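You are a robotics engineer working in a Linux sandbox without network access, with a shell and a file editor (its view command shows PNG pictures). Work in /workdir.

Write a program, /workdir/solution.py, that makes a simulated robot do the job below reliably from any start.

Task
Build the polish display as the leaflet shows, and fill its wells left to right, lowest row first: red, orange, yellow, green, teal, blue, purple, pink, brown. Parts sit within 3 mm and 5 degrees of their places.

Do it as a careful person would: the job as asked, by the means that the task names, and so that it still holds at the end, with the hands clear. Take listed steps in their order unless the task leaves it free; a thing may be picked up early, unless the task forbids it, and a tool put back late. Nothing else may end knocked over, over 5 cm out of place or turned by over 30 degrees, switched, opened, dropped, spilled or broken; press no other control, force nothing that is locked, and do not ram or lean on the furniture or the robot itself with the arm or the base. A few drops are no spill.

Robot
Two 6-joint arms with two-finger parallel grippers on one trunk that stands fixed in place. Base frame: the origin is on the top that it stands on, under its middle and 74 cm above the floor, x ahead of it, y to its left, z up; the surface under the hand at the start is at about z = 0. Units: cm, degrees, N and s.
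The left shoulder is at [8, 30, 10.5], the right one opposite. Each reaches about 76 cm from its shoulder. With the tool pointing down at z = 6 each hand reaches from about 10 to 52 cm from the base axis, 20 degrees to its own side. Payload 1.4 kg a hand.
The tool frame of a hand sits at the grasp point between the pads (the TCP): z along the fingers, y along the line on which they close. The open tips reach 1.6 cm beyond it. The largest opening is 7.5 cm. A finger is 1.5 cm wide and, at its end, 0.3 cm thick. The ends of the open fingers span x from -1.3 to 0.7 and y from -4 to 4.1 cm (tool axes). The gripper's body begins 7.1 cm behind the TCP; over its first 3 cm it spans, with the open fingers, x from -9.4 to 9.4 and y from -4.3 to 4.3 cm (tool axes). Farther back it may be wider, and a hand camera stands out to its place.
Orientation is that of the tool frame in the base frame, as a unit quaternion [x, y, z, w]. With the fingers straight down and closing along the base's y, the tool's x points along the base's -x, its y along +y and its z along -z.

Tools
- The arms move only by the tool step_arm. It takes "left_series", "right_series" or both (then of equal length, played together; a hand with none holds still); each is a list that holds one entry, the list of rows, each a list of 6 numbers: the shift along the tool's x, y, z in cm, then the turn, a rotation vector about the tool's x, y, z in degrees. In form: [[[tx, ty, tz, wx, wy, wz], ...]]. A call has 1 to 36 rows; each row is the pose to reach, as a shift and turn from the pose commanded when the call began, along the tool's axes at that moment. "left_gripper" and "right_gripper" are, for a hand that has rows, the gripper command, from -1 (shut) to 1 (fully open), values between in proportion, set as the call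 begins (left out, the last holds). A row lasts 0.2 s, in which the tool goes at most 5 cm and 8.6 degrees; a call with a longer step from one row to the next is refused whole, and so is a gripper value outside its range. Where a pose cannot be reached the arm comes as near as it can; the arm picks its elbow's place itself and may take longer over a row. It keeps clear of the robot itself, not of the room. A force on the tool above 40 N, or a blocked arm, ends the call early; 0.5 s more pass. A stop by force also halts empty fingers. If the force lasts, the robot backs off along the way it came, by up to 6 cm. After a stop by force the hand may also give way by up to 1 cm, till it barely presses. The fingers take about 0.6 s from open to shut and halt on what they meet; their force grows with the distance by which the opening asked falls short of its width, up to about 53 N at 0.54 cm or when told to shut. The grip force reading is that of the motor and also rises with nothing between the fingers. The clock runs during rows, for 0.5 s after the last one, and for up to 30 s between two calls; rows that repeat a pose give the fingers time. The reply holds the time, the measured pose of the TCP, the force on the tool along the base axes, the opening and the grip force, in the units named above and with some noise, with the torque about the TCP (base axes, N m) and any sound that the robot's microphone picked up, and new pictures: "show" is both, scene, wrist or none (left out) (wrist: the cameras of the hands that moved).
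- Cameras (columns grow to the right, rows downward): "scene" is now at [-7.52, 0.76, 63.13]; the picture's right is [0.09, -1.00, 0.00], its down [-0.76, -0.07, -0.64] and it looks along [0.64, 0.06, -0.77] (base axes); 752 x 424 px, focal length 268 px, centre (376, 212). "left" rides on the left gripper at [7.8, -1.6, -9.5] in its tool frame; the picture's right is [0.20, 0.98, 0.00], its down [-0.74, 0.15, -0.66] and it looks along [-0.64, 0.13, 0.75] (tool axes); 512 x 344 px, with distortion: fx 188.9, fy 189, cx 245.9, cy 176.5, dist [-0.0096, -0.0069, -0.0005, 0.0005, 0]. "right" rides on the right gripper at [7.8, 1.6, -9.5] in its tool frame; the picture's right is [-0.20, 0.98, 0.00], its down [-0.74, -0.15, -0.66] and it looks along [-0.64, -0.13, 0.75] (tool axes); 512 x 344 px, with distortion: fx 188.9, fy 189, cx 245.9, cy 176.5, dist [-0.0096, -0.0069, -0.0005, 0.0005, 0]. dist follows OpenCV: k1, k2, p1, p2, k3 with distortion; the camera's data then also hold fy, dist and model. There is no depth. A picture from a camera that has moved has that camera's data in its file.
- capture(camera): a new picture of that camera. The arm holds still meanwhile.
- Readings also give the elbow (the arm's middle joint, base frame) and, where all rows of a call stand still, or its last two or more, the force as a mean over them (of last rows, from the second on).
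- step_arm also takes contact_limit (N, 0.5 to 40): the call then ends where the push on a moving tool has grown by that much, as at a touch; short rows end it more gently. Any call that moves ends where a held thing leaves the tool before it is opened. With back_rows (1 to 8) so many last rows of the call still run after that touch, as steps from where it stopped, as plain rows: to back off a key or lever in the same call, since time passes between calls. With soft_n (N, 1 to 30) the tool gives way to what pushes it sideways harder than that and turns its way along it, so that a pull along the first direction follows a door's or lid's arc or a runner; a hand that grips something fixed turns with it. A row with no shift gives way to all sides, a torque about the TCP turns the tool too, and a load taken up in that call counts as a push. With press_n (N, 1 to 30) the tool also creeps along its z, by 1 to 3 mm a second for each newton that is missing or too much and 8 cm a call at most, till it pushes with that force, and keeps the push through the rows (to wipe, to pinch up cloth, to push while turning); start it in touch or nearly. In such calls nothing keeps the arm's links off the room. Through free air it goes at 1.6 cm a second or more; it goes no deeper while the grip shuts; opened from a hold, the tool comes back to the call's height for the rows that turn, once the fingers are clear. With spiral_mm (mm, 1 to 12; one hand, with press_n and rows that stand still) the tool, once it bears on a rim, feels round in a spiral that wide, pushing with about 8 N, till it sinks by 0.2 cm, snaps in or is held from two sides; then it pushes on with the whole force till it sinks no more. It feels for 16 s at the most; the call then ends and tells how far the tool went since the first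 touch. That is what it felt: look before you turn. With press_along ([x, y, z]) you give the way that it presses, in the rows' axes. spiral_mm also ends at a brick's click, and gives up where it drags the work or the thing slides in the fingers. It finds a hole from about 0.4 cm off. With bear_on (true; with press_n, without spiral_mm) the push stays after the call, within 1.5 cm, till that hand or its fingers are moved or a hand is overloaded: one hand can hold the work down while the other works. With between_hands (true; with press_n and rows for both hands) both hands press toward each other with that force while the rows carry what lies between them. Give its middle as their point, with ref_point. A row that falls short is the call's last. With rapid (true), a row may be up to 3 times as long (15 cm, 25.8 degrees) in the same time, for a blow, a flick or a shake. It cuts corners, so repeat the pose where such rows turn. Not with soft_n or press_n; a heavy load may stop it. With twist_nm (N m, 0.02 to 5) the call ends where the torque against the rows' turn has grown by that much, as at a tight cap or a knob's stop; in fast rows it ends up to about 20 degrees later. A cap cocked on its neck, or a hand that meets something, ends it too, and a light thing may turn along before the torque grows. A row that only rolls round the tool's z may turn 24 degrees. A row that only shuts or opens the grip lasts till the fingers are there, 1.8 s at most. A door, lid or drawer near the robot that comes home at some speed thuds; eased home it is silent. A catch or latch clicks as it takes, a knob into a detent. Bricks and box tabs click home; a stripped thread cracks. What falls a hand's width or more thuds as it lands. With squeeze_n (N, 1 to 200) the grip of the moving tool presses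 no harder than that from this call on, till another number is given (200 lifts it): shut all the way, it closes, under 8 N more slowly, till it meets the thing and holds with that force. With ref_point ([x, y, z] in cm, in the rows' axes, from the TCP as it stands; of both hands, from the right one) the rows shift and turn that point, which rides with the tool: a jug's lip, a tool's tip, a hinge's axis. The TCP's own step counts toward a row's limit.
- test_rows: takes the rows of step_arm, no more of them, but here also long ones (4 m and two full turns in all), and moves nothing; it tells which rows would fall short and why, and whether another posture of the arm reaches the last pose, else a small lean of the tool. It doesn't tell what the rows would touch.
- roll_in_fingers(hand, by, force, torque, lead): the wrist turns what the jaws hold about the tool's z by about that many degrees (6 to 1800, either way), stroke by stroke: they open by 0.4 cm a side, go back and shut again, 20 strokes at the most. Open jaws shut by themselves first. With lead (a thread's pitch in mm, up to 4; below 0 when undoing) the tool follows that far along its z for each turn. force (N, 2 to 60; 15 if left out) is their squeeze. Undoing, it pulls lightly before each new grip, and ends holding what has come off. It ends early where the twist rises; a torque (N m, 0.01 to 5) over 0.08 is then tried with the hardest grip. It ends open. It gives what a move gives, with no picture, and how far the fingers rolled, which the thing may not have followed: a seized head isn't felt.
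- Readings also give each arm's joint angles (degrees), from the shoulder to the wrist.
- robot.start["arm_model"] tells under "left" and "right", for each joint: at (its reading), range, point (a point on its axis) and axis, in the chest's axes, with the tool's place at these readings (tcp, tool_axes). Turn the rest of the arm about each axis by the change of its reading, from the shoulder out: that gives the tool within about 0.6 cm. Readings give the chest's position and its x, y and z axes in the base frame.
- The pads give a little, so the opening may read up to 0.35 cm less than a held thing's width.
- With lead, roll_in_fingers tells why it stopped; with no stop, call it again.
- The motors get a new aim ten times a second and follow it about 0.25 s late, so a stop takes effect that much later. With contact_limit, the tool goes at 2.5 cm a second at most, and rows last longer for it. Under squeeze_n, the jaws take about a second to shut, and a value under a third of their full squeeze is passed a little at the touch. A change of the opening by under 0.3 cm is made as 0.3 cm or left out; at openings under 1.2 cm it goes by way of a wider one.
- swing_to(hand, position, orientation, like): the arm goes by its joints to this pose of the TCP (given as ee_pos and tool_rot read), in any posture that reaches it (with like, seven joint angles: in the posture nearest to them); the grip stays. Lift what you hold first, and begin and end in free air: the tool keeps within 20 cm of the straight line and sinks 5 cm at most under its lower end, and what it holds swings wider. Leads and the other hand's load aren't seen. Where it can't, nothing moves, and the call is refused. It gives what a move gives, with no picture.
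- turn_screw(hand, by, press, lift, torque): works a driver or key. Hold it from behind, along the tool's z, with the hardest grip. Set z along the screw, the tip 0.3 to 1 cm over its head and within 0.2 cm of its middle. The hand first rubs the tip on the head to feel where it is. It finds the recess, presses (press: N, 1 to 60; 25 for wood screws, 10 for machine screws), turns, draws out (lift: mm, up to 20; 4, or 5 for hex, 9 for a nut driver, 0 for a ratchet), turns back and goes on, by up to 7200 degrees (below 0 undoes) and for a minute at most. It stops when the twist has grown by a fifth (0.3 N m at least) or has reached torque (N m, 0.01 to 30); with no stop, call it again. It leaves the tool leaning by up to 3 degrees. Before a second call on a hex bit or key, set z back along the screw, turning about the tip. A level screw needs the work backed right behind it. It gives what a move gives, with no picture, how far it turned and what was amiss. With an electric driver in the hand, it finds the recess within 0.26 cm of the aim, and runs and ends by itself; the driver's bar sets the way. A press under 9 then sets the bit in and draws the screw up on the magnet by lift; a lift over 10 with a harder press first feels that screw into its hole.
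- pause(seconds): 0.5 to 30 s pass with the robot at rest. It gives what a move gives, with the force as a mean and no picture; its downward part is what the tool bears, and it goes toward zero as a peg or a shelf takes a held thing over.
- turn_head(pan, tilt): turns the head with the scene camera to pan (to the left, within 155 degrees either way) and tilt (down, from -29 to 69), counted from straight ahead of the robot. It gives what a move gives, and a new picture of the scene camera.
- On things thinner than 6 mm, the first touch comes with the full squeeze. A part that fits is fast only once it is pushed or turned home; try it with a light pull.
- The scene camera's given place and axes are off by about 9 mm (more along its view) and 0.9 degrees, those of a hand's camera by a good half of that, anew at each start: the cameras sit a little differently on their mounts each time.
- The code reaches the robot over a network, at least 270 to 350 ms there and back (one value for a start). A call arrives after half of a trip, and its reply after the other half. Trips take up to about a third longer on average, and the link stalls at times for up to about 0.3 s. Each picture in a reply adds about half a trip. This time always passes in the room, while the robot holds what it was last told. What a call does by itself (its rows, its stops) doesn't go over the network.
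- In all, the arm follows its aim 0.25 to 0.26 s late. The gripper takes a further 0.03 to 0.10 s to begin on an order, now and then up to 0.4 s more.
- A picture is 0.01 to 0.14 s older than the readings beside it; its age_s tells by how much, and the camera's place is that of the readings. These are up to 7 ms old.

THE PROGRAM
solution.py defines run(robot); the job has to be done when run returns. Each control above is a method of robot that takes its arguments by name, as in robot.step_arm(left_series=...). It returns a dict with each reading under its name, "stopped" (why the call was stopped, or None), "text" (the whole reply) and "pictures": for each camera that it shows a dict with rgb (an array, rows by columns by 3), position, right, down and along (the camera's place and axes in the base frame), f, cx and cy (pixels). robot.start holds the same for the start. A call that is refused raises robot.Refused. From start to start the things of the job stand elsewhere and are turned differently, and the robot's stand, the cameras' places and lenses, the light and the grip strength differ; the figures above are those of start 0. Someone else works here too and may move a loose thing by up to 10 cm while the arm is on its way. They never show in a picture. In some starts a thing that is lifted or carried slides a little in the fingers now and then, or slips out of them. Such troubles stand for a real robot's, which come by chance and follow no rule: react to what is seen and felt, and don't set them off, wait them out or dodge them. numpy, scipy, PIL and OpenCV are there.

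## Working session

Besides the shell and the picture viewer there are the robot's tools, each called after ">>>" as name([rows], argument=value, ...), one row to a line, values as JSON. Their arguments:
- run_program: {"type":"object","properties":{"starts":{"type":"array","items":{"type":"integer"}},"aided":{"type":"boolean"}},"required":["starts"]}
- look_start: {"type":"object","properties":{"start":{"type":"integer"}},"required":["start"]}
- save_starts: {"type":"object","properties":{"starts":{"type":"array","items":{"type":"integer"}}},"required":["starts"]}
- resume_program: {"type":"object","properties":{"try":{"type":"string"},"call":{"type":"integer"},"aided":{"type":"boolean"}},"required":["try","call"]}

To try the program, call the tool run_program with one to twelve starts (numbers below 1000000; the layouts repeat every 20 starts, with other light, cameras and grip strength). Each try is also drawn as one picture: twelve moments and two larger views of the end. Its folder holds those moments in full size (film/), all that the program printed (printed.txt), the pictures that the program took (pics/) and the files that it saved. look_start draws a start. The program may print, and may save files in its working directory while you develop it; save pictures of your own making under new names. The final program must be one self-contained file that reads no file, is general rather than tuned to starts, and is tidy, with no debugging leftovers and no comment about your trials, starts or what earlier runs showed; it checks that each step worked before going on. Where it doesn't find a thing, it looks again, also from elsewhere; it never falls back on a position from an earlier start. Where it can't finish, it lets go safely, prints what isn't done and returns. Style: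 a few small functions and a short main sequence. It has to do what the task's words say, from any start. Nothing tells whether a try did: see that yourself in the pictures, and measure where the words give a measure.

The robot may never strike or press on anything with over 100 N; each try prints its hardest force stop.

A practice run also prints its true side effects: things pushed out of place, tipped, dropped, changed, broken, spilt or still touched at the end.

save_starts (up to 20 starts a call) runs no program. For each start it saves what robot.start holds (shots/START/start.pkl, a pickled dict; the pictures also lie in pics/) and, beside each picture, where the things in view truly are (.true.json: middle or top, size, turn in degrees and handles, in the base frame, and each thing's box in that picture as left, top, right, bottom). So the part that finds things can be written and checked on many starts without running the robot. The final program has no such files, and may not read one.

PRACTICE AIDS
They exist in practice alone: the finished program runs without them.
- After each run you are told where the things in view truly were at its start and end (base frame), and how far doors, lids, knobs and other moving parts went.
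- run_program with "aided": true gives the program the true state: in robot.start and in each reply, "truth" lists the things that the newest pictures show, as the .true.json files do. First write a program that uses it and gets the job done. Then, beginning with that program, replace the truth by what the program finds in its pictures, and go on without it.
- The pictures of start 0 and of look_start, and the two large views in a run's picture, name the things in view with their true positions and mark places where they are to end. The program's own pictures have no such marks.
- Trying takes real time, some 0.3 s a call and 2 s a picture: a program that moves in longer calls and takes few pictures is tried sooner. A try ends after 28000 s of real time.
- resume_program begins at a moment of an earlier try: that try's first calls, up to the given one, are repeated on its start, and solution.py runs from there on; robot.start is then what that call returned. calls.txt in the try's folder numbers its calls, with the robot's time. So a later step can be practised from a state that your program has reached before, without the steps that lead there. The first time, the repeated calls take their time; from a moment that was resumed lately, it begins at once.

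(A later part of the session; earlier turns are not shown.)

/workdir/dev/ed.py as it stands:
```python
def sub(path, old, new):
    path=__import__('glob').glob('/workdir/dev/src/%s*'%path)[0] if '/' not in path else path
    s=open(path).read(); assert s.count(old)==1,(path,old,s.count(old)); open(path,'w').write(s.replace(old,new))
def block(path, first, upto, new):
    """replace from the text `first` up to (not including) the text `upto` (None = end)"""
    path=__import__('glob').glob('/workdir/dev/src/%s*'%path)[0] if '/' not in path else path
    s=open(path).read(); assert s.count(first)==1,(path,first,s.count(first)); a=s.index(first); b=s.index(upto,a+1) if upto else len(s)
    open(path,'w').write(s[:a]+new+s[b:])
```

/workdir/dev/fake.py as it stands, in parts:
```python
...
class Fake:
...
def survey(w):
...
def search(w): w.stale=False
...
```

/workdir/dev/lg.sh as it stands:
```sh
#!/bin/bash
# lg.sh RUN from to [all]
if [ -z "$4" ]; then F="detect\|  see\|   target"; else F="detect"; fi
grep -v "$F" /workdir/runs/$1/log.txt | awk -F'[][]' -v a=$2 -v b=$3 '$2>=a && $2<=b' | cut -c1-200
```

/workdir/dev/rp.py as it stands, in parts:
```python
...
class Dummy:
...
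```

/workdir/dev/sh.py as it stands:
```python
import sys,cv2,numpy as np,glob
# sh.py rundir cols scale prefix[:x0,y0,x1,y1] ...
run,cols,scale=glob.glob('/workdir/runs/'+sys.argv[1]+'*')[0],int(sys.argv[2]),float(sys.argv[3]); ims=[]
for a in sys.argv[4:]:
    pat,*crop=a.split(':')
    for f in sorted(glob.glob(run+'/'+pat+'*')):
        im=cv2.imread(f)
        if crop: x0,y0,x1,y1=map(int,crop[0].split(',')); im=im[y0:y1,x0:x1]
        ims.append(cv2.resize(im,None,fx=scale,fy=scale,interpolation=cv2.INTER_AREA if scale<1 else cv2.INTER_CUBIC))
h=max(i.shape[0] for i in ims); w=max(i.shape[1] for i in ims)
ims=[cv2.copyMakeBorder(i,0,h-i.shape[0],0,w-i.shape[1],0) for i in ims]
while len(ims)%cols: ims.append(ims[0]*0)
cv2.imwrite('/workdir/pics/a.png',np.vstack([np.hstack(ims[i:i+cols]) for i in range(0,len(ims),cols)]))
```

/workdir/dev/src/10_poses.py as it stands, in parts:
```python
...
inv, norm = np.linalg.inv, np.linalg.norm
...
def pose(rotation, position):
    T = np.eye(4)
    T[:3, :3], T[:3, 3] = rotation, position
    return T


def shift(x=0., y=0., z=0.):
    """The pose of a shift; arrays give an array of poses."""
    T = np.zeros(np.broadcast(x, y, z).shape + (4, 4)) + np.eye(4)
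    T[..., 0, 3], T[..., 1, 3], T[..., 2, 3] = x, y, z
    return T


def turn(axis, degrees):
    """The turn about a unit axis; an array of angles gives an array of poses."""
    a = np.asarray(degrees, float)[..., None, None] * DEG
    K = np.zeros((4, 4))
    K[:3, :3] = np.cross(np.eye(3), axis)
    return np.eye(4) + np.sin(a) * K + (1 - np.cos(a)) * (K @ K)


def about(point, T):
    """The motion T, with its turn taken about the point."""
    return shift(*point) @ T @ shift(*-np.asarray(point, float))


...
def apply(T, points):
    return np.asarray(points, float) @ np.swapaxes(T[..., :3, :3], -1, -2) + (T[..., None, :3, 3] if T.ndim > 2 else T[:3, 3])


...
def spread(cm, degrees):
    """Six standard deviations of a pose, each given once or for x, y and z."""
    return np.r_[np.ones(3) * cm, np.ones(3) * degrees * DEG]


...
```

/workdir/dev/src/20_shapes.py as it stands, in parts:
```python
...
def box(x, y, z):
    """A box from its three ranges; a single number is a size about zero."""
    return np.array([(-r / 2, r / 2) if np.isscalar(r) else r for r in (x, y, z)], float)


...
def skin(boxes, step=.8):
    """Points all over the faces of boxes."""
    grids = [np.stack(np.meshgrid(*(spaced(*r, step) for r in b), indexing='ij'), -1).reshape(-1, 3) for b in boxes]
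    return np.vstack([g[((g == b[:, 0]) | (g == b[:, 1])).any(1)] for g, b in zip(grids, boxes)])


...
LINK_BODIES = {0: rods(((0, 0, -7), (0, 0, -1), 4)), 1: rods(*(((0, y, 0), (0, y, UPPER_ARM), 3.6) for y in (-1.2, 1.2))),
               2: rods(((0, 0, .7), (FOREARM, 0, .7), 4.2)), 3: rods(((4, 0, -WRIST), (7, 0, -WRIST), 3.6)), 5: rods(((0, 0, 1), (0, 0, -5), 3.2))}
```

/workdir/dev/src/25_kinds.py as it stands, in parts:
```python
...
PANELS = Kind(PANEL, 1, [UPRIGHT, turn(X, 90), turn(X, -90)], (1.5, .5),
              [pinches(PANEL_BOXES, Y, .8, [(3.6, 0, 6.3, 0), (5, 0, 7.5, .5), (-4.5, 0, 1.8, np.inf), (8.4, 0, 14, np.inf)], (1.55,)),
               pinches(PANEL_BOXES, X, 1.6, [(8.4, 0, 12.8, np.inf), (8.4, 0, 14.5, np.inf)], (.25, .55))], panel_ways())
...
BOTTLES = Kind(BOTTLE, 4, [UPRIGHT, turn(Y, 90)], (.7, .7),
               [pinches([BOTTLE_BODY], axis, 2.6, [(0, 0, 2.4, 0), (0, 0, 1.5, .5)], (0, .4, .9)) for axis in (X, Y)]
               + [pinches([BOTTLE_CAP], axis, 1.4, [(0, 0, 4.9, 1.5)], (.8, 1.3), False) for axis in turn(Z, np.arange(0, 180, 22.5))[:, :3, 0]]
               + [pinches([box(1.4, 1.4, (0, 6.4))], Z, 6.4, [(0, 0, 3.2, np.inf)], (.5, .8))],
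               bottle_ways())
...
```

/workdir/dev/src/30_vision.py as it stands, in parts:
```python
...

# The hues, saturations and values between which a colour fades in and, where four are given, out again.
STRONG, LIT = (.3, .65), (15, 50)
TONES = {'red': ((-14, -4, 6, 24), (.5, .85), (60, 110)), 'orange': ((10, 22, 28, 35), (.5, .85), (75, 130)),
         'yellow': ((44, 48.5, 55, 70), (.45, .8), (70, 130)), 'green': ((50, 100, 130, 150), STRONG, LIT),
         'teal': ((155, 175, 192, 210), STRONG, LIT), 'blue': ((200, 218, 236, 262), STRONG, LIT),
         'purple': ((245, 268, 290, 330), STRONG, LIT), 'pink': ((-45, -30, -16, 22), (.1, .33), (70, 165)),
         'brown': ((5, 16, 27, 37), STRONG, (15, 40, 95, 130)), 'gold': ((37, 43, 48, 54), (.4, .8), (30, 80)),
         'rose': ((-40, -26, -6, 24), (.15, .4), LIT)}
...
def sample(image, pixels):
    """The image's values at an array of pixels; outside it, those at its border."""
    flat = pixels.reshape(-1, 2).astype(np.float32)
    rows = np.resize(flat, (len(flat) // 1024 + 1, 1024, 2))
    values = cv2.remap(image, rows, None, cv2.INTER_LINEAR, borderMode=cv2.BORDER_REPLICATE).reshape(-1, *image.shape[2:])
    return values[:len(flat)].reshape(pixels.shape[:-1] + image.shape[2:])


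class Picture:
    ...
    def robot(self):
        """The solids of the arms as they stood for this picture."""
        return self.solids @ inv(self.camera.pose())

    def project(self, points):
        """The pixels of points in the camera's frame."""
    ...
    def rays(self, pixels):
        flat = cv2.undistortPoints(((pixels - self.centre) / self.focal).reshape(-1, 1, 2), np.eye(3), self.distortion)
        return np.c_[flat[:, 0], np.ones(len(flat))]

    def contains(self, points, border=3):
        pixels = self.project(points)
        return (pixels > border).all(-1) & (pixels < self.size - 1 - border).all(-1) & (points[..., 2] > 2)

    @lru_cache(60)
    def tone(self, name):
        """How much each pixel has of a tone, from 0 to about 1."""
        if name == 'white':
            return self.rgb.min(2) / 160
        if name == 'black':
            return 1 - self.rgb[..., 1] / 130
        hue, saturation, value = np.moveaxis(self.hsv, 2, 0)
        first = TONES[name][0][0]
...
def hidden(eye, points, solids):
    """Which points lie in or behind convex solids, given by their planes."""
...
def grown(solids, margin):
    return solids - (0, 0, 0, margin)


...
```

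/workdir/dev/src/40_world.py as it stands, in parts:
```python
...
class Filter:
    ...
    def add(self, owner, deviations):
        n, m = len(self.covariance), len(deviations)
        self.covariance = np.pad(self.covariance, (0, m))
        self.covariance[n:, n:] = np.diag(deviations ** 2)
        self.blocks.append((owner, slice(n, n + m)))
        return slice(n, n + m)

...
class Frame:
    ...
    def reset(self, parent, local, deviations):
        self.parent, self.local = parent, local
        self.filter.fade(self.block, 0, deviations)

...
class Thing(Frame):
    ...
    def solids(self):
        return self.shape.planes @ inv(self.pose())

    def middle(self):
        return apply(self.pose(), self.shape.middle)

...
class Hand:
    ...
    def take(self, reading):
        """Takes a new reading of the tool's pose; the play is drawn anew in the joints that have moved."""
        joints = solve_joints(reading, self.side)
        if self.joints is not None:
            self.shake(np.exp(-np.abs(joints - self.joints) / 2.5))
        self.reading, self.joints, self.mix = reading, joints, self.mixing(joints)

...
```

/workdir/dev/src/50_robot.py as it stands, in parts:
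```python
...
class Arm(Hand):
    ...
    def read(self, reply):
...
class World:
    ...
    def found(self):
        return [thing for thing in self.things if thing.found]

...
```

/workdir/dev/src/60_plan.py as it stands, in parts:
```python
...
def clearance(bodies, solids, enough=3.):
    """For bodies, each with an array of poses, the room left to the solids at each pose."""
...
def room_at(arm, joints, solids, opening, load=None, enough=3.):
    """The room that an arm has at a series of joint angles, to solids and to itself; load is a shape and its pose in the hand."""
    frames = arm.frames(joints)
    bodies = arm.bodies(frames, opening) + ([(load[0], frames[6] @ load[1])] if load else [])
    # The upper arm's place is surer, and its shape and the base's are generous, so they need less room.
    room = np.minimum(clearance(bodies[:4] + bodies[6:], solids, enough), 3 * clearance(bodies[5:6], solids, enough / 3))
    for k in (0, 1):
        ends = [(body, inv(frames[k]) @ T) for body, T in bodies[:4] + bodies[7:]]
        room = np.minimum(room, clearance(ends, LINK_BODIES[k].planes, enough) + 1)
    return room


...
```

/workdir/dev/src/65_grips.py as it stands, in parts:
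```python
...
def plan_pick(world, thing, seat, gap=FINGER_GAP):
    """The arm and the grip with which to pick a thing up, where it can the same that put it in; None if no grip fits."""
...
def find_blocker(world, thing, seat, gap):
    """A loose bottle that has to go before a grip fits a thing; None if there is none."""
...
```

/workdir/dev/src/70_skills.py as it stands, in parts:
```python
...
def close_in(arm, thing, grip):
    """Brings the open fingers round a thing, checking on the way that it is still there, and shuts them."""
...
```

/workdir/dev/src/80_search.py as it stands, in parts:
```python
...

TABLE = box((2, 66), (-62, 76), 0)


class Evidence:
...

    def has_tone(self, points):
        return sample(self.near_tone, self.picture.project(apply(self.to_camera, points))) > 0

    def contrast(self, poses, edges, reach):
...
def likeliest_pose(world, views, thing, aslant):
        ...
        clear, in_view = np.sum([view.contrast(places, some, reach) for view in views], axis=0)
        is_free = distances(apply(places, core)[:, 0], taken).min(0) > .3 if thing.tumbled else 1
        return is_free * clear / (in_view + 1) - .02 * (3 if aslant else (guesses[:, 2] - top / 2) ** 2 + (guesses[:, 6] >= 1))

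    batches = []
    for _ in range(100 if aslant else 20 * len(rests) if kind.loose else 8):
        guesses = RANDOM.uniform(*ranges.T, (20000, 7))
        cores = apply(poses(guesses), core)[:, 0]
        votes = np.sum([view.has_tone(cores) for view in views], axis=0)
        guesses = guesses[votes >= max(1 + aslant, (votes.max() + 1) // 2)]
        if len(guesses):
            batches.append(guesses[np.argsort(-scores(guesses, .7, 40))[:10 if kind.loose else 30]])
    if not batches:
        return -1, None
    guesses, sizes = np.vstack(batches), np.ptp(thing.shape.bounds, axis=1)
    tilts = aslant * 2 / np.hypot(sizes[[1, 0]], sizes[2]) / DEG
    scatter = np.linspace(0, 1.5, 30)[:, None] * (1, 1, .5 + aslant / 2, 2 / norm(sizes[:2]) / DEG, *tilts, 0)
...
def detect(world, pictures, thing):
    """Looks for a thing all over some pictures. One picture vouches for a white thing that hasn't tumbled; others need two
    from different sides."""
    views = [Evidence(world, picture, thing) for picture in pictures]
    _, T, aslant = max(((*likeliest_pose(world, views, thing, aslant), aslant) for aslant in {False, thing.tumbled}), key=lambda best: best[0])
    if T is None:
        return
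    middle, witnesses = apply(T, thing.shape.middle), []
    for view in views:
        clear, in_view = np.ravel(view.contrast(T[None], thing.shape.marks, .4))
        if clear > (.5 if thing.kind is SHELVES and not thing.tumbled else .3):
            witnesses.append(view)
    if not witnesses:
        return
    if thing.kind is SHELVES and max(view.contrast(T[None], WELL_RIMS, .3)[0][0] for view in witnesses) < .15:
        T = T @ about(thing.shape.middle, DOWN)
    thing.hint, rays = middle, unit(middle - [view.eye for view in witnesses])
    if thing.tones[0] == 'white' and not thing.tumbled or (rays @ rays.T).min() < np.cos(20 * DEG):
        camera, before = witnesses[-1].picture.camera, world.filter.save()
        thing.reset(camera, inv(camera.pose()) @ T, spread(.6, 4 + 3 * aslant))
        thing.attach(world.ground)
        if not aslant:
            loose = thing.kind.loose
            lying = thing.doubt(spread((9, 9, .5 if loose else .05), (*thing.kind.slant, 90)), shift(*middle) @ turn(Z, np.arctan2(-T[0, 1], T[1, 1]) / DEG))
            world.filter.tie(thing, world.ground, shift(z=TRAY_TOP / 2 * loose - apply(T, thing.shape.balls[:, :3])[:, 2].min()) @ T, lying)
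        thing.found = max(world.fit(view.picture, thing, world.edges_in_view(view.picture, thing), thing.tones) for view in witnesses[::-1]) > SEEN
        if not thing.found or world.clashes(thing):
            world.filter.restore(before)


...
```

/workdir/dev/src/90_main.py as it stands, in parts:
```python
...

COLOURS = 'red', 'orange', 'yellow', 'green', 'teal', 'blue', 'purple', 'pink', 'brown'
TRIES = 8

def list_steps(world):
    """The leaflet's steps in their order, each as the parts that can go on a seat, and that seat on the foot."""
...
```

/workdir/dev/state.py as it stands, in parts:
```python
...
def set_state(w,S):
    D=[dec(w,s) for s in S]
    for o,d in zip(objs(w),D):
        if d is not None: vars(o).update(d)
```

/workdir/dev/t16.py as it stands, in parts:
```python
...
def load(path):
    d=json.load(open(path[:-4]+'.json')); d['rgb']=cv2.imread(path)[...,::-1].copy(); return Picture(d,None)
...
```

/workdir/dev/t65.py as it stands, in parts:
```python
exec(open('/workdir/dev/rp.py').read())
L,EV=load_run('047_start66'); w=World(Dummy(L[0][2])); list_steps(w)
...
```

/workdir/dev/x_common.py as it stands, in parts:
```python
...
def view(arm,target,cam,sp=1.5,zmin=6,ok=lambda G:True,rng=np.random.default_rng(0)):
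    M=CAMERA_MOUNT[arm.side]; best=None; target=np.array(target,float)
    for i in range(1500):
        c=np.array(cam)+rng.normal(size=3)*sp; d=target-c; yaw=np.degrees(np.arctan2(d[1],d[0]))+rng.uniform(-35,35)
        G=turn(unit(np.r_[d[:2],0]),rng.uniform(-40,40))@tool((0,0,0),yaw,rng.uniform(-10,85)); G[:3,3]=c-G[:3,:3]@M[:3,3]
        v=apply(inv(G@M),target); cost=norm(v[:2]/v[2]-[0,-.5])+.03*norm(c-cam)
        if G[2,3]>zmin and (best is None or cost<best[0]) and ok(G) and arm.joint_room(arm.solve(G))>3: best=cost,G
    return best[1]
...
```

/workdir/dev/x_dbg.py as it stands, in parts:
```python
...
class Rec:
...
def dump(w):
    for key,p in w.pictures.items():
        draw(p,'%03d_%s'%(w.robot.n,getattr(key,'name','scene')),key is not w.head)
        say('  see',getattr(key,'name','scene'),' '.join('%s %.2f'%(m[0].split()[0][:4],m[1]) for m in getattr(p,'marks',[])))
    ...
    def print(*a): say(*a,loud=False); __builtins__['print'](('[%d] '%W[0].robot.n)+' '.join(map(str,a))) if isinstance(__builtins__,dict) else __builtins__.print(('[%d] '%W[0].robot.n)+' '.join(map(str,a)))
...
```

```bash
cd /workdir && python3 - <<'E'
exec(open('dev/ed.py').read())
sub('60',"clearance(ends, LINK_BODIES[k].planes, enough) + 1)","clearance(ends, LINK_BODIES[k].planes, enough) + .4)")
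E
cat > dev/t66.py <<'E'
# gathers the pixels of bottles in survey pictures -> /tmp/col.pkl
exec(open('/workdir/dev/rp.py').read())
import os
OUT=[]; SPOTS=skin([box(1.6,1.6,(.6,2.8))],.55)
for d in sorted(glob.glob('/workdir/runs/0*/events.pkl')):
    run=d.split('/')[-2]
    if run[:3] in ('028','029','030','031','032','033','034','035','036','037','038'): continue
    try:
        EV=pickle.load(open(d,'rb')); snap=[e for e in EV if e[0]=='snap'][0]; f=open(d.replace('events','rec'),'rb'); L=pickle.load(f)
        if isinstance(L,tuple): L=[L]+[pickle.load(f) for _ in range(snap[1])]
        w=World(Dummy(L[0][2])); list_steps(w); set_state(w,snap[2])
    except Exception as e: print(run,'skip',repr(e)[:80]); continue
    TR={}
    for r in L[:snap[1]+1]:
        for t in r[2].get('truth') or []: TR[t['name']]=t
    for n in range(1,snap[1]+1):
        w.take(L[n][2])
        for key,p in w.pictures.items():
            C=p.camera.pose()
            for t in w.found():
                if t.kind is not BOTTLES: continue
                tr=min((x for x in TR.values() if 'gel' in x['name']),key=lambda x:norm(t.middle()-x['centre']))
                if norm(t.middle()-tr['centre'])>1.3: continue
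                P=apply(t.pose(),SPOTS); solids=np.vstack([grown(o.solids(),.1) for o in w.found() if o is not t]+[p.robot(),t.solids()[1:]])
                ok=p.contains(apply(inv(C),P))&~hidden(C[:3,3],P,solids)
                if ok.mean()<.4: continue
                px=p.project(apply(inv(C),P[ok])); OUT.append((run,n,key is w.head,tr['name'].split()[1],t.tones[0],sample(p.rgb,px),[sample(p.tone(c),px).mean() for c in COLOURS]))
    print(run,len(OUT),end='; ',flush=True)
pickle.dump(OUT,open('/tmp/col.pkl','wb'))
E
timeout 570 python3 dev/t66.py
```

```text
026_start4 36; 026_start7 75; 026_start8 111; 026_start9 147; 039_start13 178; 039_start14 188; 039_start16 223; 039_start18 257; 040_start20 296; 040_start21 348; 040_start23 391; 040_start25 432; 041_start26 486; 041_start30 528; 041_start31 531; 041_start32 568; 042_start26 608; 042_start30 645; 042_start35 687; 042_start37 717; 043_start26 765; 043_start30 803; 043_start35 840; 043_start37 869; 047_start46 920; 047_start6 952; 047_start66 996; 
```

```bash
cd /workdir && cat > dev/t67.py <<'E'
exec(open('/workdir/dev/lib.py').read())
import pickle
O=pickle.load(open('/tmp/col.pkl','rb'))
print('mislabelled',{(o[0],o[3],o[4]) for o in O if o[3]!=o[4]})
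for head in (True,False):
  print('head' if head else 'wrist')
  for i,c in enumerate(COLOURS):
    S=np.array([o[6] for o in O if o[3]==c and o[2]==head]); r=np.delete(S,i,1); m=S[:,i]-r.max(1)
    from collections import Counter
    print('  %-7s n%3d own'%(c,len(S)),np.percentile(S[:,i],(0,10,50)).round(2),'margin',np.percentile(m,(0,5,20,50)).round(2),Counter(COLOURS[k] for k in S.argmax(1) if k!=i))
import matplotlib
E
python3 dev/t67.py 2>&1 | grep -v -E "Traceback|File|import|Error"; python3 - <<'E'
import pickle,numpy as np,cv2
O=pickle.load(open('/tmp/col.pkl','rb')); im=np.full((620,1500,3),255,np.uint8)
COL=dict(red=(0,0,255),orange=(0,140,255),yellow=(0,220,220),pink=(200,120,255),brown=(20,50,100))
for o in O:
    if o[3] not in COL: continue
    h,s,v=cv2.cvtColor(np.median(o[5],0).astype(np.float32)[None,None],cv2.COLOR_RGB2HSV)[0,0]; h=(h+60)%360
    cv2.circle(im,(int(h*6),int(600-v*2.2)),3,COL[o[3]],-1 if o[2] else 1); cv2.circle(im,(750+int(h*6),int(600-s*550)),3,COL[o[3]],-1 if o[2] else 1)
for h in range(-60,61,10): 
    for x in (0,750): cv2.putText(im,str(h),(x+(h+60)*6-8,615),0,.4,(0,0,0))
for v in range(0,260,25): cv2.putText(im,str(v),(0,int(600-v*2.2)),0,.4,(0,0,0))
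cv2.imwrite('/workdir/pics/a.png',im)
E
```

```text
mislabelled set()
head
  red     n 50 own [0.49 0.56 0.6 ] margin [-0.23 -0.2  -0.12 -0.07] Counter({'brown': 36})
  orange  n 50 own [0.74 0.79 0.86] margin [0.09 0.12 0.26 0.36] Counter()
  yellow  n 50 own [0.64 0.75 0.87] margin [0.3  0.38 0.44 0.5 ] Counter()
  green   n 50 own [0.73 0.8  0.86] margin [0.51 0.52 0.56 0.64] Counter()
  teal    n 50 own [0.53 0.66 0.83] margin [0.42 0.47 0.52 0.6 ] Counter()
  blue    n 50 own [0.67 0.69 0.77] margin [0.44 0.45 0.49 0.56] Counter()
  purple  n 50 own [0.63 0.65 0.75] margin [0.39 0.41 0.49 0.54] Counter()
  pink    n 50 own [0.43 0.48 0.55] margin [0.25 0.31 0.38 0.45] Counter()
  brown   n 40 own [0.34 0.46 0.63] margin [0.3  0.34 0.41 0.48] Counter()
wrist
  red     n 71 own [0.15 0.55 0.71] margin [-0.29 -0.23 -0.1   0.22] Counter({'brown': 17})
  orange  n 59 own [0.41 0.78 0.92] margin [-0.13  0.17  0.43  0.54] Counter({'brown': 1})
  yellow  n 62 own [0.6  0.7  0.87] margin [0.24 0.33 0.45 0.53] Counter()
  green   n 70 own [0.51 0.69 0.86] margin [0.26 0.48 0.57 0.64] Counter()
  teal    n 53 own [0.46 0.54 0.84] margin [0.16 0.34 0.47 0.61] Counter()
  blue    n 72 own [0.37 0.51 0.74] margin [0.21 0.25 0.39 0.53] Counter()
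  purple  n 59 own [0.44 0.59 0.8 ] margin [0.3  0.35 0.45 0.57] Counter()
  pink    n 63 own [0.27 0.37 0.67] margin [-0.05 -0.    0.25  0.54] Counter({'brown': 4})
  brown   n 47 own [0.41 0.51 0.68] margin [0.18 0.3  0.38 0.49] Counter()
```

View /workdir/pics/a.png

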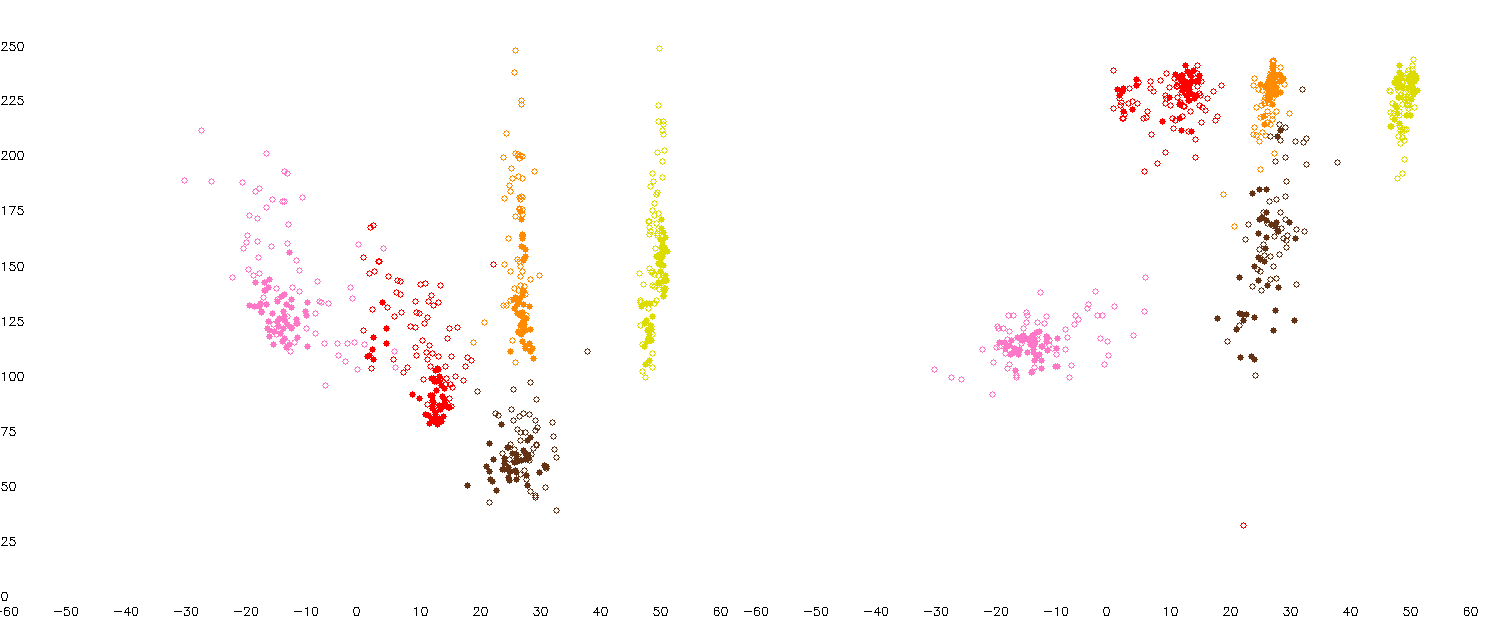

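```bash
cd /workdir && cat > dev/t67.py <<'E'
exec(open('/workdir/dev/lib.py').read())
import pickle
from collections import Counter
O=pickle.load(open('/tmp/col.pkl','rb'))
def tones(rgb):
    p=Picture.__new__(Picture); p.rgb=rgb[None].astype(np.float32); p.hsv=cv2.cvtColor(p.rgb,cv2.COLOR_RGB2HSV); p.glare=999
    return [Picture.tone.__wrapped__(p,c).mean() for c in COLOURS]
def show(only=('red','orange','pink','brown')):
  A=np.array([tones(o[5]) for o in O])
  for head in (True,False):
    for i,c in enumerate(COLOURS):
      if c not in only: continue
      S=A[[o[3]==c and o[2]==head for o in O]]; r=np.delete(S,i,1); m=S[:,i]-r.max(1)
      print('  ','head' if head else 'wrist','%-7s n%3d own'%(c,len(S)),np.percentile(S[:,i],(0,10,50)).round(2),'margin',np.percentile(m,(0,5,20,50)).round(2),dict(Counter(COLOURS[k] for k in S.argmax(1) if k!=i)))
TONES['red']=((-14,-4,13,24),(.5,.85),(45,85)); TONES['brown']=((11,21,29,38),STRONG,(15,40,80,115)); show()
print()
TONES['red']=((-14,-4,13,23),(.5,.85),(45,85)); TONES['brown']=((12,22,30,38),STRONG,(15,40,75,110)); TONES['orange']=((14,23,29,36),(.5,.85),(70,120)); show()
E
python3 dev/t67.py
```

```text
   head red     n 50 own [0.66 0.75 0.79] margin [0.05 0.12 0.2  0.26] {}
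   head orange  n 50 own [0.75 0.79 0.87] margin [0.2  0.24 0.37 0.46] {}
   head pink    n 50 own [0.43 0.48 0.56] margin [0.28 0.34 0.41 0.48] {}
   head brown   n 40 own [0.31 0.42 0.64] margin [0.27 0.32 0.39 0.5 ] {}
   wrist red     n 71 own [0.17 0.69 0.8 ] margin [0.05 0.13 0.18 0.37] {}
   wrist orange  n 59 own [0.41 0.78 0.92] margin [0.02 0.3  0.48 0.56] {}
   wrist pink    n 63 own [0.27 0.37 0.67] margin [-0.08  0.06  0.23  0.53] {'red': 2}
   wrist brown   n 47 own [0.32 0.49 0.67] margin [0.07 0.22 0.37 0.49] {}

   head red     n 50 own [0.65 0.74 0.78] margin [0.08 0.14 0.22 0.28] {}
   head orange  n 50 own [0.82 0.86 0.92] margin [0.3  0.33 0.46 0.53] {}
   head pink    n 50 own [0.43 0.48 0.56] margin [0.28 0.34 0.41 0.48] {}
   head brown   n 40 own [0.3  0.4  0.63] margin [0.25 0.31 0.38 0.49] {}
   wrist red     n 71 own [0.17 0.69 0.79] margin [0.06 0.14 0.2  0.37] {}
   wrist orange  n 59 own [0.39 0.79 0.93] margin [0.02 0.36 0.49 0.57] {}
   wrist pink    n 63 own [0.27 0.37 0.67] margin [-0.08  0.06  0.23  0.53] {'red': 2}
   wrist brown   n 47 own [0.27 0.46 0.64] margin [-0.08  0.15  0.3   0.43] {'orange': 1}
```

```bash
cd /workdir && python3 - <<'E'
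exec(open('dev/ed.py').read())
sub('30',"'red': ((-14, -4, 6, 24), (.5, .85), (60, 110)), 'orange': ((10, 22, 28, 35), (.5, .85), (75, 130)),","'red': ((-14, -4, 13, 23), (.5, .85), (45, 85)), 'orange': ((13, 23, 28, 35), (.5, .85), (75, 125)),")
sub('30',"'brown': ((5, 16, 27, 37), STRONG, (15, 40, 95, 130))","'brown': ((11, 21, 29, 38), STRONG, (15, 40, 80, 115))")
sub('30',"@lru_cache(60)","@lru_cache(100)")
sub('30',"# The hues, saturations and values","COLOURS = 'red', 'orange', 'yellow', 'green', 'teal', 'blue', 'purple', 'pink', 'brown'\n# The hues, saturations and values")
sub('90',"COLOURS = 'red', 'orange', 'yellow', 'green', 'teal', 'blue', 'purple', 'pink', 'brown'\n","")
sub('80',"""    def has_tone(self, points):
        return sample(self.near_tone, self.picture.project(apply(self.to_camera, points))) > 0
""","""    def pixels(self, points):
        return self.picture.project(apply(self.to_camera, points))

    def colours(self, points):
        return np.array([sample(self.picture.tone(colour), self.pixels(points)).mean() for colour in COLOURS])
""")
sub('80',"[view.has_tone(cores) for view in views]","[sample(view.near_tone, view.pixels(cores)) > 0 for view in views]")
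sub('80',"""    if not witnesses:
        return
""","""    if not witnesses:
        return
    if thing.kind is BOTTLES and COLOURS[sum(view.colours(apply(T, BOTTLE_CORE)) for view in witnesses).argmax()] != thing.tones[0]:
        return
""")
sub('80',"TABLE = box((2, 66), (-62, 76), 0)\n","TABLE = box((2, 66), (-62, 76), 0)\nBOTTLE_CORE = skin([box(1.6, 1.6, (.6, 2.8))])\n")
E
timeout 550 python3 dev/t64.py 047_start66 brown | grep -v hsv | cut -c1-150
```

```text
{'name': 'square brown gel bottle', 'centre': [13.4, -33.6, 3.2], 'size': [2.6, 2.6, 6.4], 'yaw': -124.0, 'tilt': 0, 'foot_top_z': [0.0, 6.4]}
    0.33 [ 31.4 -23.2   3.3] 1.0 clear [0.67] in view [0.99]
5 ['leaflet', 'foot', 'shelf', 'shelf', 'shelf']
    0.41 [ 30.9 -23.8   3.7] 1.0 clear [0.63 0.6 ] in view [0.99 0.99]
6 []
    0.41 [ 30.7 -23.8   3.8] 1.0 clear [0.63 0.6  0.  ] in view [0.99 0.99 0.  ]
8 ['rail', 'header']
    0.41 [ 30.8 -24.1   3.6] 1.0 clear [0.63 0.6  0.   0.  ] in view [0.99 0.99 0.   0.  ]
10 ['side panel']
    0.41 [ 30.9 -23.9   3.6] 1.0 clear [0.63 0.6  0.   0.   0.  ] in view [0.99 0.99 0.   0.   0.  ]
14 ['side panel']
    0.41 [ 30.9 -24.    3.6] 1.0 clear [0.63 0.6  0.   0.   0.   0.  ] in view [0.99 0.99 0.   0.   0.   0.  ]
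17 []
    0.41 [ 30.9 -23.8   3.7] 1.0 clear [0.63 0.6  0.   0.   0.   0.  ] in view [0.99 0.99 0.   0.   0.   0.  ]
19 []
    0.41 [ 31.1 -23.9   3.3] 1.0 clear [0.63 0.6  0.   0.   0.   0.  ] in view [0.99 0.99 0.   0.   0.   0.  ]
21 []
    0.42 [ 30.7 -24.5   3.5] 1.0 clear [0.61 0.58 0.   0.   0.   0.46] in view [0.99 0.99 0.   0.   0.   0.99]
23 ['orange bottle', 'green bottle', 'teal bottle', 'blue bottle', 'purple bottle']
    0.42 [ 30.8 -24.3   3.5] 1.0 clear [0.62 0.56 0.   0.   0.48 0.  ] in view [0.99 0.99 0.   0.   0.99 0.  ]
26 []
    0.37 [ 13.3 -33.3   3.1] 1.0 clear [0.   0.   0.   0.67 0.   0.1 ] in view [0.   0.   0.   0.97 0.   0.1 ]
28 ['red bottle', 'pink bottle']
    0.43 [ 13.4 -33.3   3.1] 1.0 clear [0.   0.   0.65 0.   0.11 0.29] in view [0.   0.   0.99 0.   0.12 0.31]
30 ['yellow bottle']
    0.33 [ 13.3 -33.5   3.2] 1.0 clear [0.   0.   0.   0.16 0.37 0.  ] in view [0.   0.   0.   0.16 0.43 0.  ]
33 []
    0.44 [ 13.2 -33.7   3.3] 1.0 clear [0.   0.   0.12 0.3  0.   0.6 ] in view [0.   0.   0.12 0.43 0.   0.74]
35 ['brown bottle']
38 []
42 []
```

```bash
cd /workdir && cat > dev/t68.py <<'E'
import re,glob,sys,numpy as np
for f in sorted(glob.glob('/workdir/runs/0*/log.txt')):
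    run=f.split('/')[-2]
    if run[:3]<sys.argv[1] or '028'<=run[:3]<='038': continue
    home=[]; out=[]; done=set(); L=open(f).read().split('\n')
    for i,l in enumerate(L):
        m=re.search(r'detect (.*) FOUND T(\[.*?\]) y(-?\d+)',l)
        if m and len(home)<17: home.append((m[1],np.array(eval(m[2])),int(m[3])))
        m=re.search(r'\] close_in \w+ (\w+)',l)
        if m: name=m[1]
        m=re.search(r'^\[(\d+)\].*-> close_in.*T(\[.*?\]) y(-?\d+)',l)
        if m:
            p=np.array(eval(m[2])); c=[(np.linalg.norm(p-h[1]),k) for k,h in enumerate(home) if h[0].startswith(name) and k not in done]
            if c and p[2]<12:
                d,k=min(c)
                if d<12: done.add(k)
                if 1<d<12: out.append('%s@%s %s>%s d%.1f yaw%+d'%(name,m[1],home[k][1].round(0)[:2],p.round(0),d,int(m[3])-home[k][2]))
    print(run,len(done),*out,sep=' | ')
E
python3 dev/t68.py 025 | cut -c1-250
```

```text
025_start0 | 6
025_start1 | 14
025_start2 | 15
025_start3 | 13
026_start4 | 15
026_start5 | 1
026_start6 | 0
026_start7 | 15
026_start8 | 15 | shelf@114 [35. -8.]>[ 30. -11.   2.] d5.4 yaw-2
026_start9 | 15
027_start9 | 0
039_start13 | 15 | yellow@272 [ 56. -20.]>[ 55. -25.   1.] d5.0 yaw-11
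039_start14 | 16
039_start16 | 15 | green@302 [ 56. -32.]>[ 58. -26.   1.] d5.9 yaw+1
039_start18 | 15
040_start20 | 15
040_start21 | 15
040_start23 | 15
040_start25 | 15
041_start26 | 1
041_start30 | 15
041_start31 | 16
041_start32 | 15
042_start26 | 6
042_start30 | 6
042_start35 | 5 | shelf@130 [30.  4.]>[29.  4.  6.] d1.6 yaw+0
042_start37 | 6
043_start26 | 13
043_start30 | 16
043_start35 | 15 | shelf@83 [ 37. -21.]>[ 34. -19.   2.] d3.1 yaw+1
043_start37 | 16
047_start46 | 1
047_start6 | 1
047_start66 | 0
```

```bash
cd /workdir && cat > dev/t69.py <<'E'
# Monte Carlo: is there a grip after a thing was moved?
import sys
A=sys.argv[1:]; sys.argv=sys.argv[:1]
exec(open('/workdir/dev/why.py').read())
rng=np.random.default_rng(int(A[0])); FAILS=[]
import pickle
for n in map(int,A[1:]):
    rb=Fake(n); w=World(rb); w.n=n; steps=list_steps(w); survey(w); out=[]; cnt=0
    for things,seat in steps:
        t=min((t for t in things if t.seat is None),key=lambda t:t.middle()[1]); P=t.pose(); m=t.middle()
        lying=t.kind is BOTTLES and P[2,2]<.5
        for k in range(0 if t.kind is PANELS else 5 if lying else 1):
            for _ in range(50):
                d=turn(Z,rng.uniform(0,360))[:3,0]*rng.uniform(3,8); T=shift(*d)@about(m,turn(Z,rng.uniform(-15,15)))@P
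                S=np.vstack([w.solids([t],floor=-9)]+[a.solids()[9:11] for a in w.arms])
                if clearance([(t.shape,T[None])],S)[0]>.5: break
            else: continue
            t.reset(w.ground,T,spread(0,0)); cnt+=1; res='FAIL'
            for gp in (.7,.4):
                if plan_pick(w,t,seat,gp): res='' if gp==.7 else 'tight'; break
                b=find_blocker(w,t,seat,gp)
                if b and plan_pick(w,b,seat,gp): res='blocker'; break
            if res: out.append('%s %s%s(%.0f,%.0f)'%(res,t.name[:6],'L%d'%np.degrees(np.arctan2(T[1,2],T[0,2])) if lying else '',*t.middle()[:2]))
        t.seat=seat; t.reset(w.foot,seat,spread(0,0))
    print(n,cnt,'; '.join(out),flush=True)
E
export OMP_NUM_THREADS=1 OPENBLAS_NUM_THREADS=1; (python3 dev/t69.py 1 $(seq 0 19) > /tmp/mc.txt 2>&1 &) ; grep -n "hole_darkness\|find_underside" -A1 runs/043_start30/log.txt | grep -v see | cut -c1-150 | head -30; python3 dev/sh.py 043_start30 2 .8 d621_scene d61
```

```text
876:[616] find_underside header
877:[616]   -> hole_darkness None 0s
879:[621]   -> hole_darkness 0.09098336 9s
880-[621] hand_over left [-18.   9. -15. -17. -34.  75.]
```

View /workdir/pics/a.png

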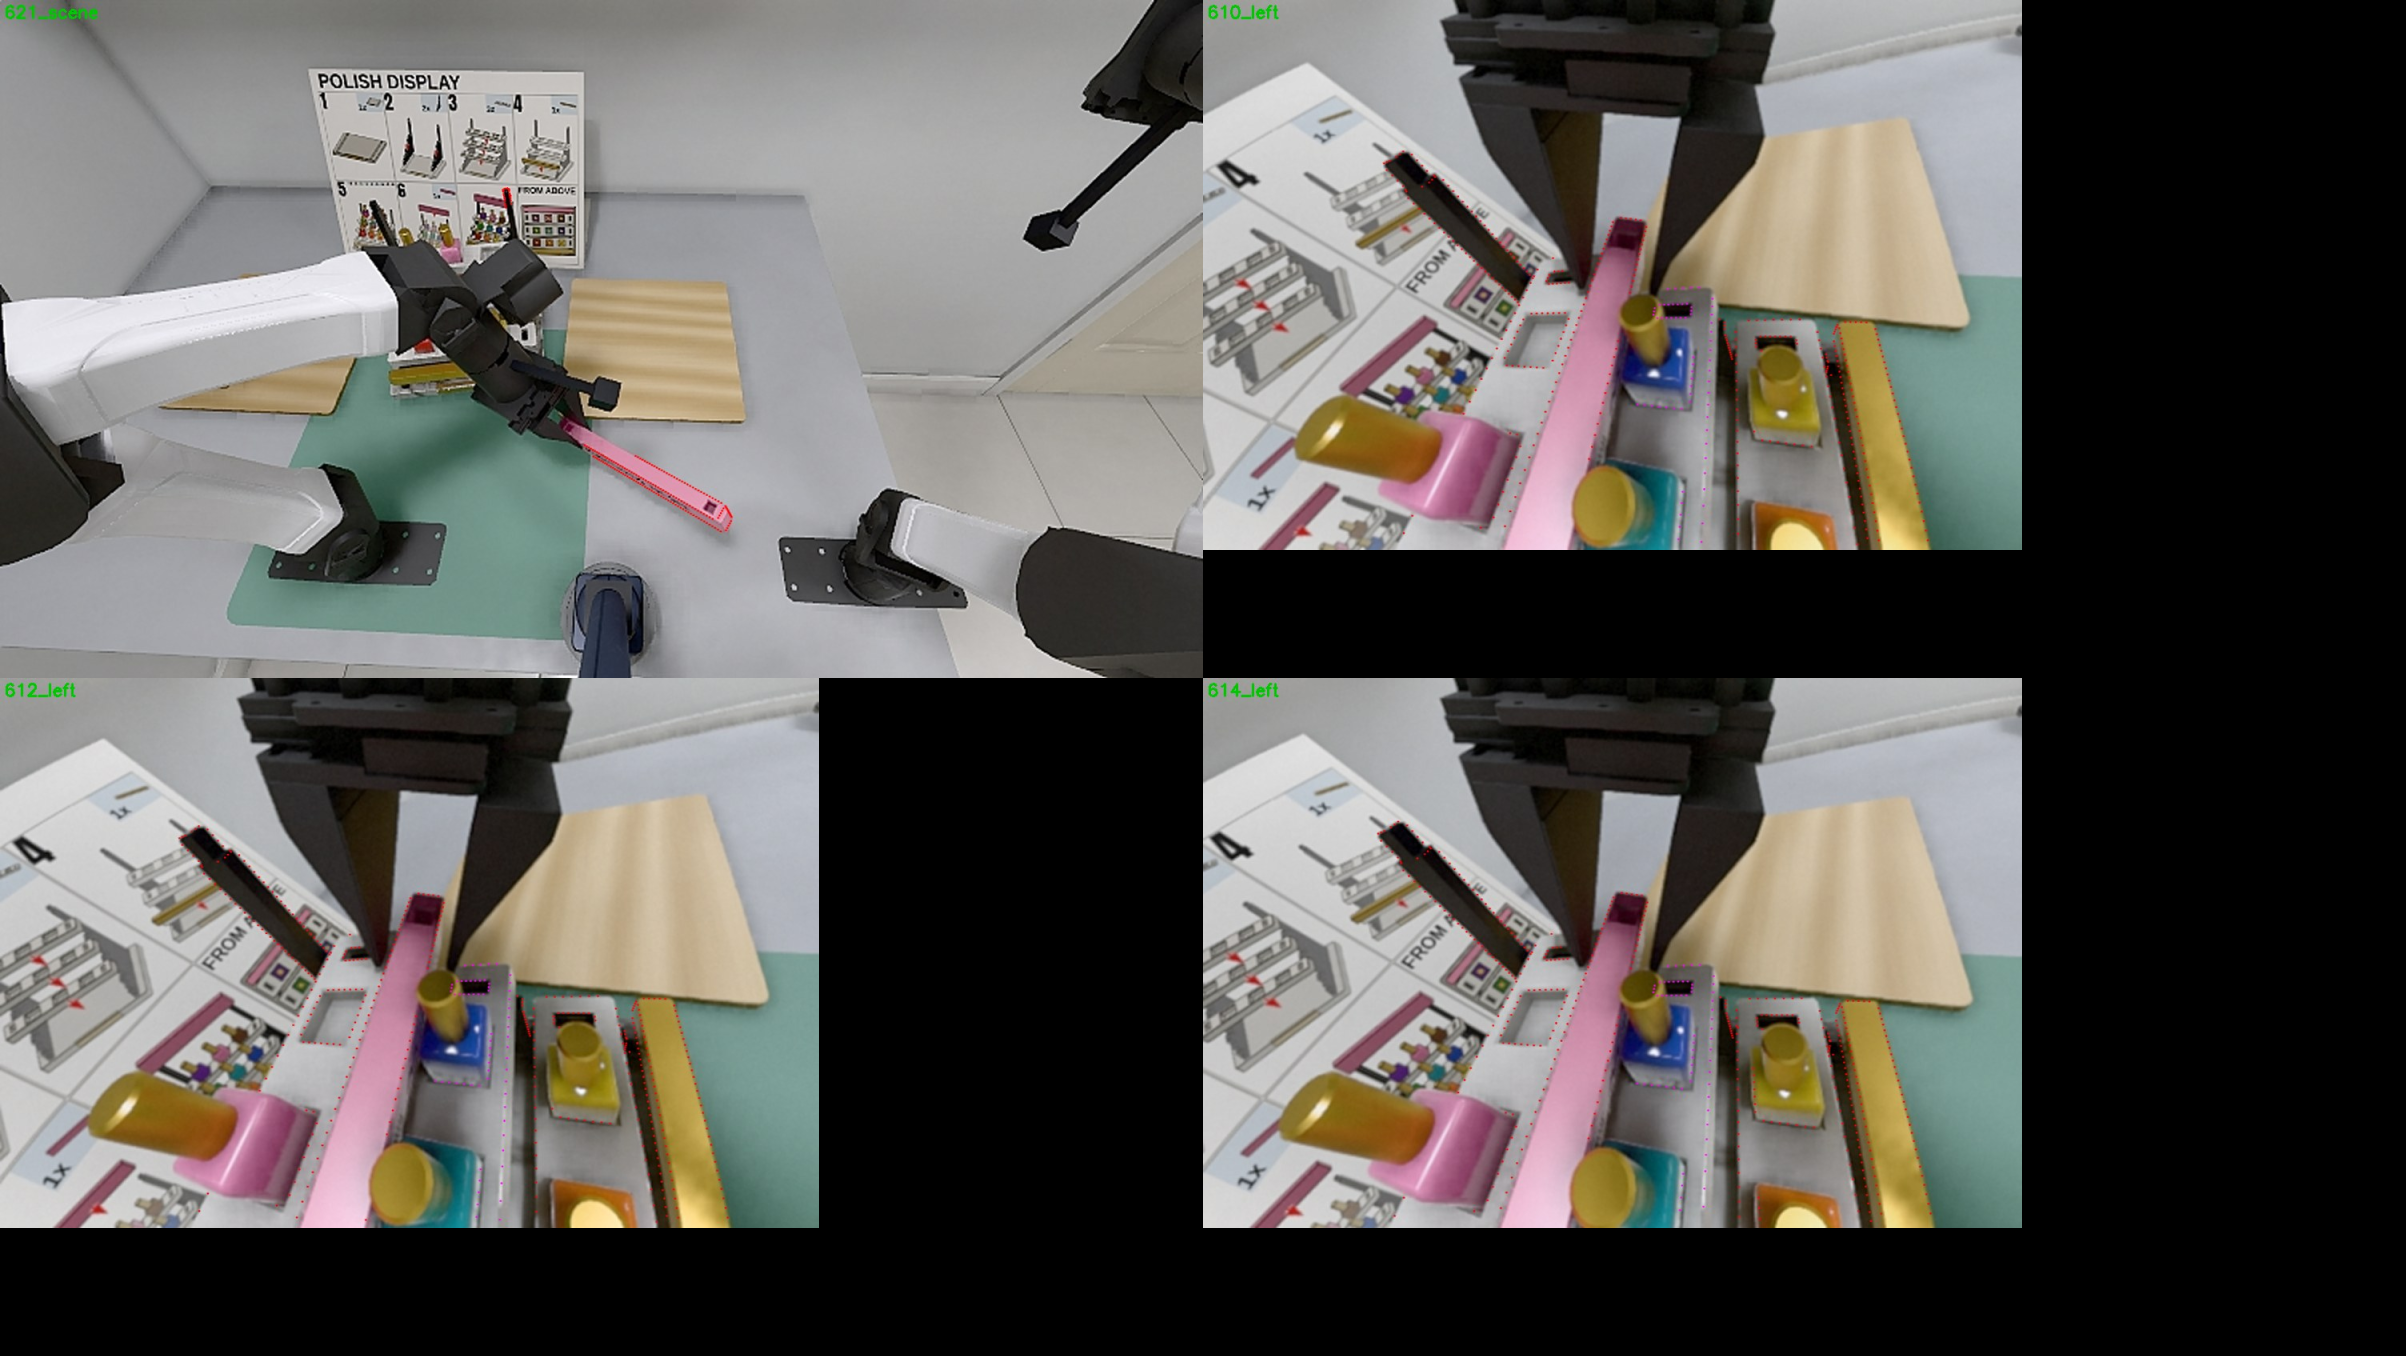

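```bash
cd /workdir && dev/lg.sh 043_start30 590 660 | cut -c1-170; grep -h "hole_darkness" runs/04*/log.txt | tr '\n' ' '; cat dev/t57.py
```

```text
[591] DROP hover header [ 7.8 -0.8 27.4] low 23.3
[591] [591] DROP hover header [ 7.8 -0.8 27.4] low 23.3
[593]   !! insert the header slipped out of the fingers
[593] Trying again: the header slipped out of the fingers.
[593] search
[603]   -> misfit [ 6.39 -8.02 22.19] [  -6.23   -0.39   -8.39   34.51   -0.44 -176.03] - 0s
[603]   -> plan_pick left 1.6/0@(-0.0,7.5,3.1) 1s
[603] close_in left header 1.6/0@(-0.0,7.5,3.1)
[615]   -> close_in w 1.58 err [-0.09  0.07 -0.08  0.07 -0.15 -0.1 ] T[39.5, 22.5, 12.5] y-80 t160 d[-0.08 -0.13  0.1 ] t20 12s
[616] find_underside header
[616]   -> hole_darkness None 0s
[621]   -> hole_darkness 0.09098336 9s
[621] hand_over left [-18.   9. -15. -17. -34.  75.]
[622] close_in right header 1.6/90@(0.0,-6.3,1.8)
[629]   -> close_in w 1.56 err [ 0.08 -0.05  0.14  0.26  0.25  0.01] T[33.2, -0.2, 22.8] y46 t142 d[-0.06  0.07  0.08] t37 12s
[631] insert right header
[646]   -> misfit [0.43 1.93 3.74] [ 0.32 -0.13  1.54  1.8  -3.28 -0.03] - 0s
[648]   !! insert the header did not go in
[648] Trying again: the header did not go in.
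[648] insert right header
[658]   -> misfit [0.58 1.98 3.74] [ 0.42 -0.11  1.58  1.95 -3.19  0.21] - 0s
[660]   !! insert the header did not go in
[660] Trying again: the header did not go in.
[660] insert right header
[538]   -> hole_darkness None 0s [543]   -> hole_darkness -0.053867936 7s [616]   -> hole_darkness None 0s [621]   -> hole_darkness 0.09098336 9s [211]   -> hole_darkness None 0s [214]   -> hole_darkness -0.053544044 3s [218]   -> hole_darkness -0.047448397 5s [221]   -> hole_darkness 0.44186968 5s [637]   -> hole_darkness -0.0045284033 8s [640]   -> hole_darkness 0.77983356 5s # crops of the ends of header / rail from the underside and the top, over replays
exec(open('/workdir/dev/rp.py').read())
ims={}
for run in sys.argv[1:]:
    for w,n,t,r in replay(run):
        if t is None or t.kind not in (HEADERS,RAILS): continue
        for key,p in w.pictures.items():
            C=p.camera.pose(); T=t.pose(); h=t.shape.bounds[2,1]
            for face,z,s in (('bot',0,-1),('top',h,1)):
                for y in (-8.8,8.8):
                    P=apply(T,[(0,y,z)]); v=unit(C[:3,3]-P[0]); c=s*v@T[:3,2]; pc=apply(inv(C),P)
                    if c<.3 or not p.contains(pc,25)[0] or hidden(C[:3,3],P,p.robot())[0]: continue
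                    u=p.project(pc)[0].round().astype(int); im=canvas(p.rgb[u[1]-20:u[1]+20,u[0]-20:u[0]+20],3)
                    cv2.putText(im,'%s%.1f d%d'%(face,c,norm(pc)),(1,12),0,.4,(0,255,0),1); ims.setdefault((t.name,face),[]).append(im)
out=[]
for k,v in ims.items(): print(k,len(v)); v=[v[i] for i in np.linspace(0,len(v)-1,24).astype(int)]; out+=v
grid(out,12)
```

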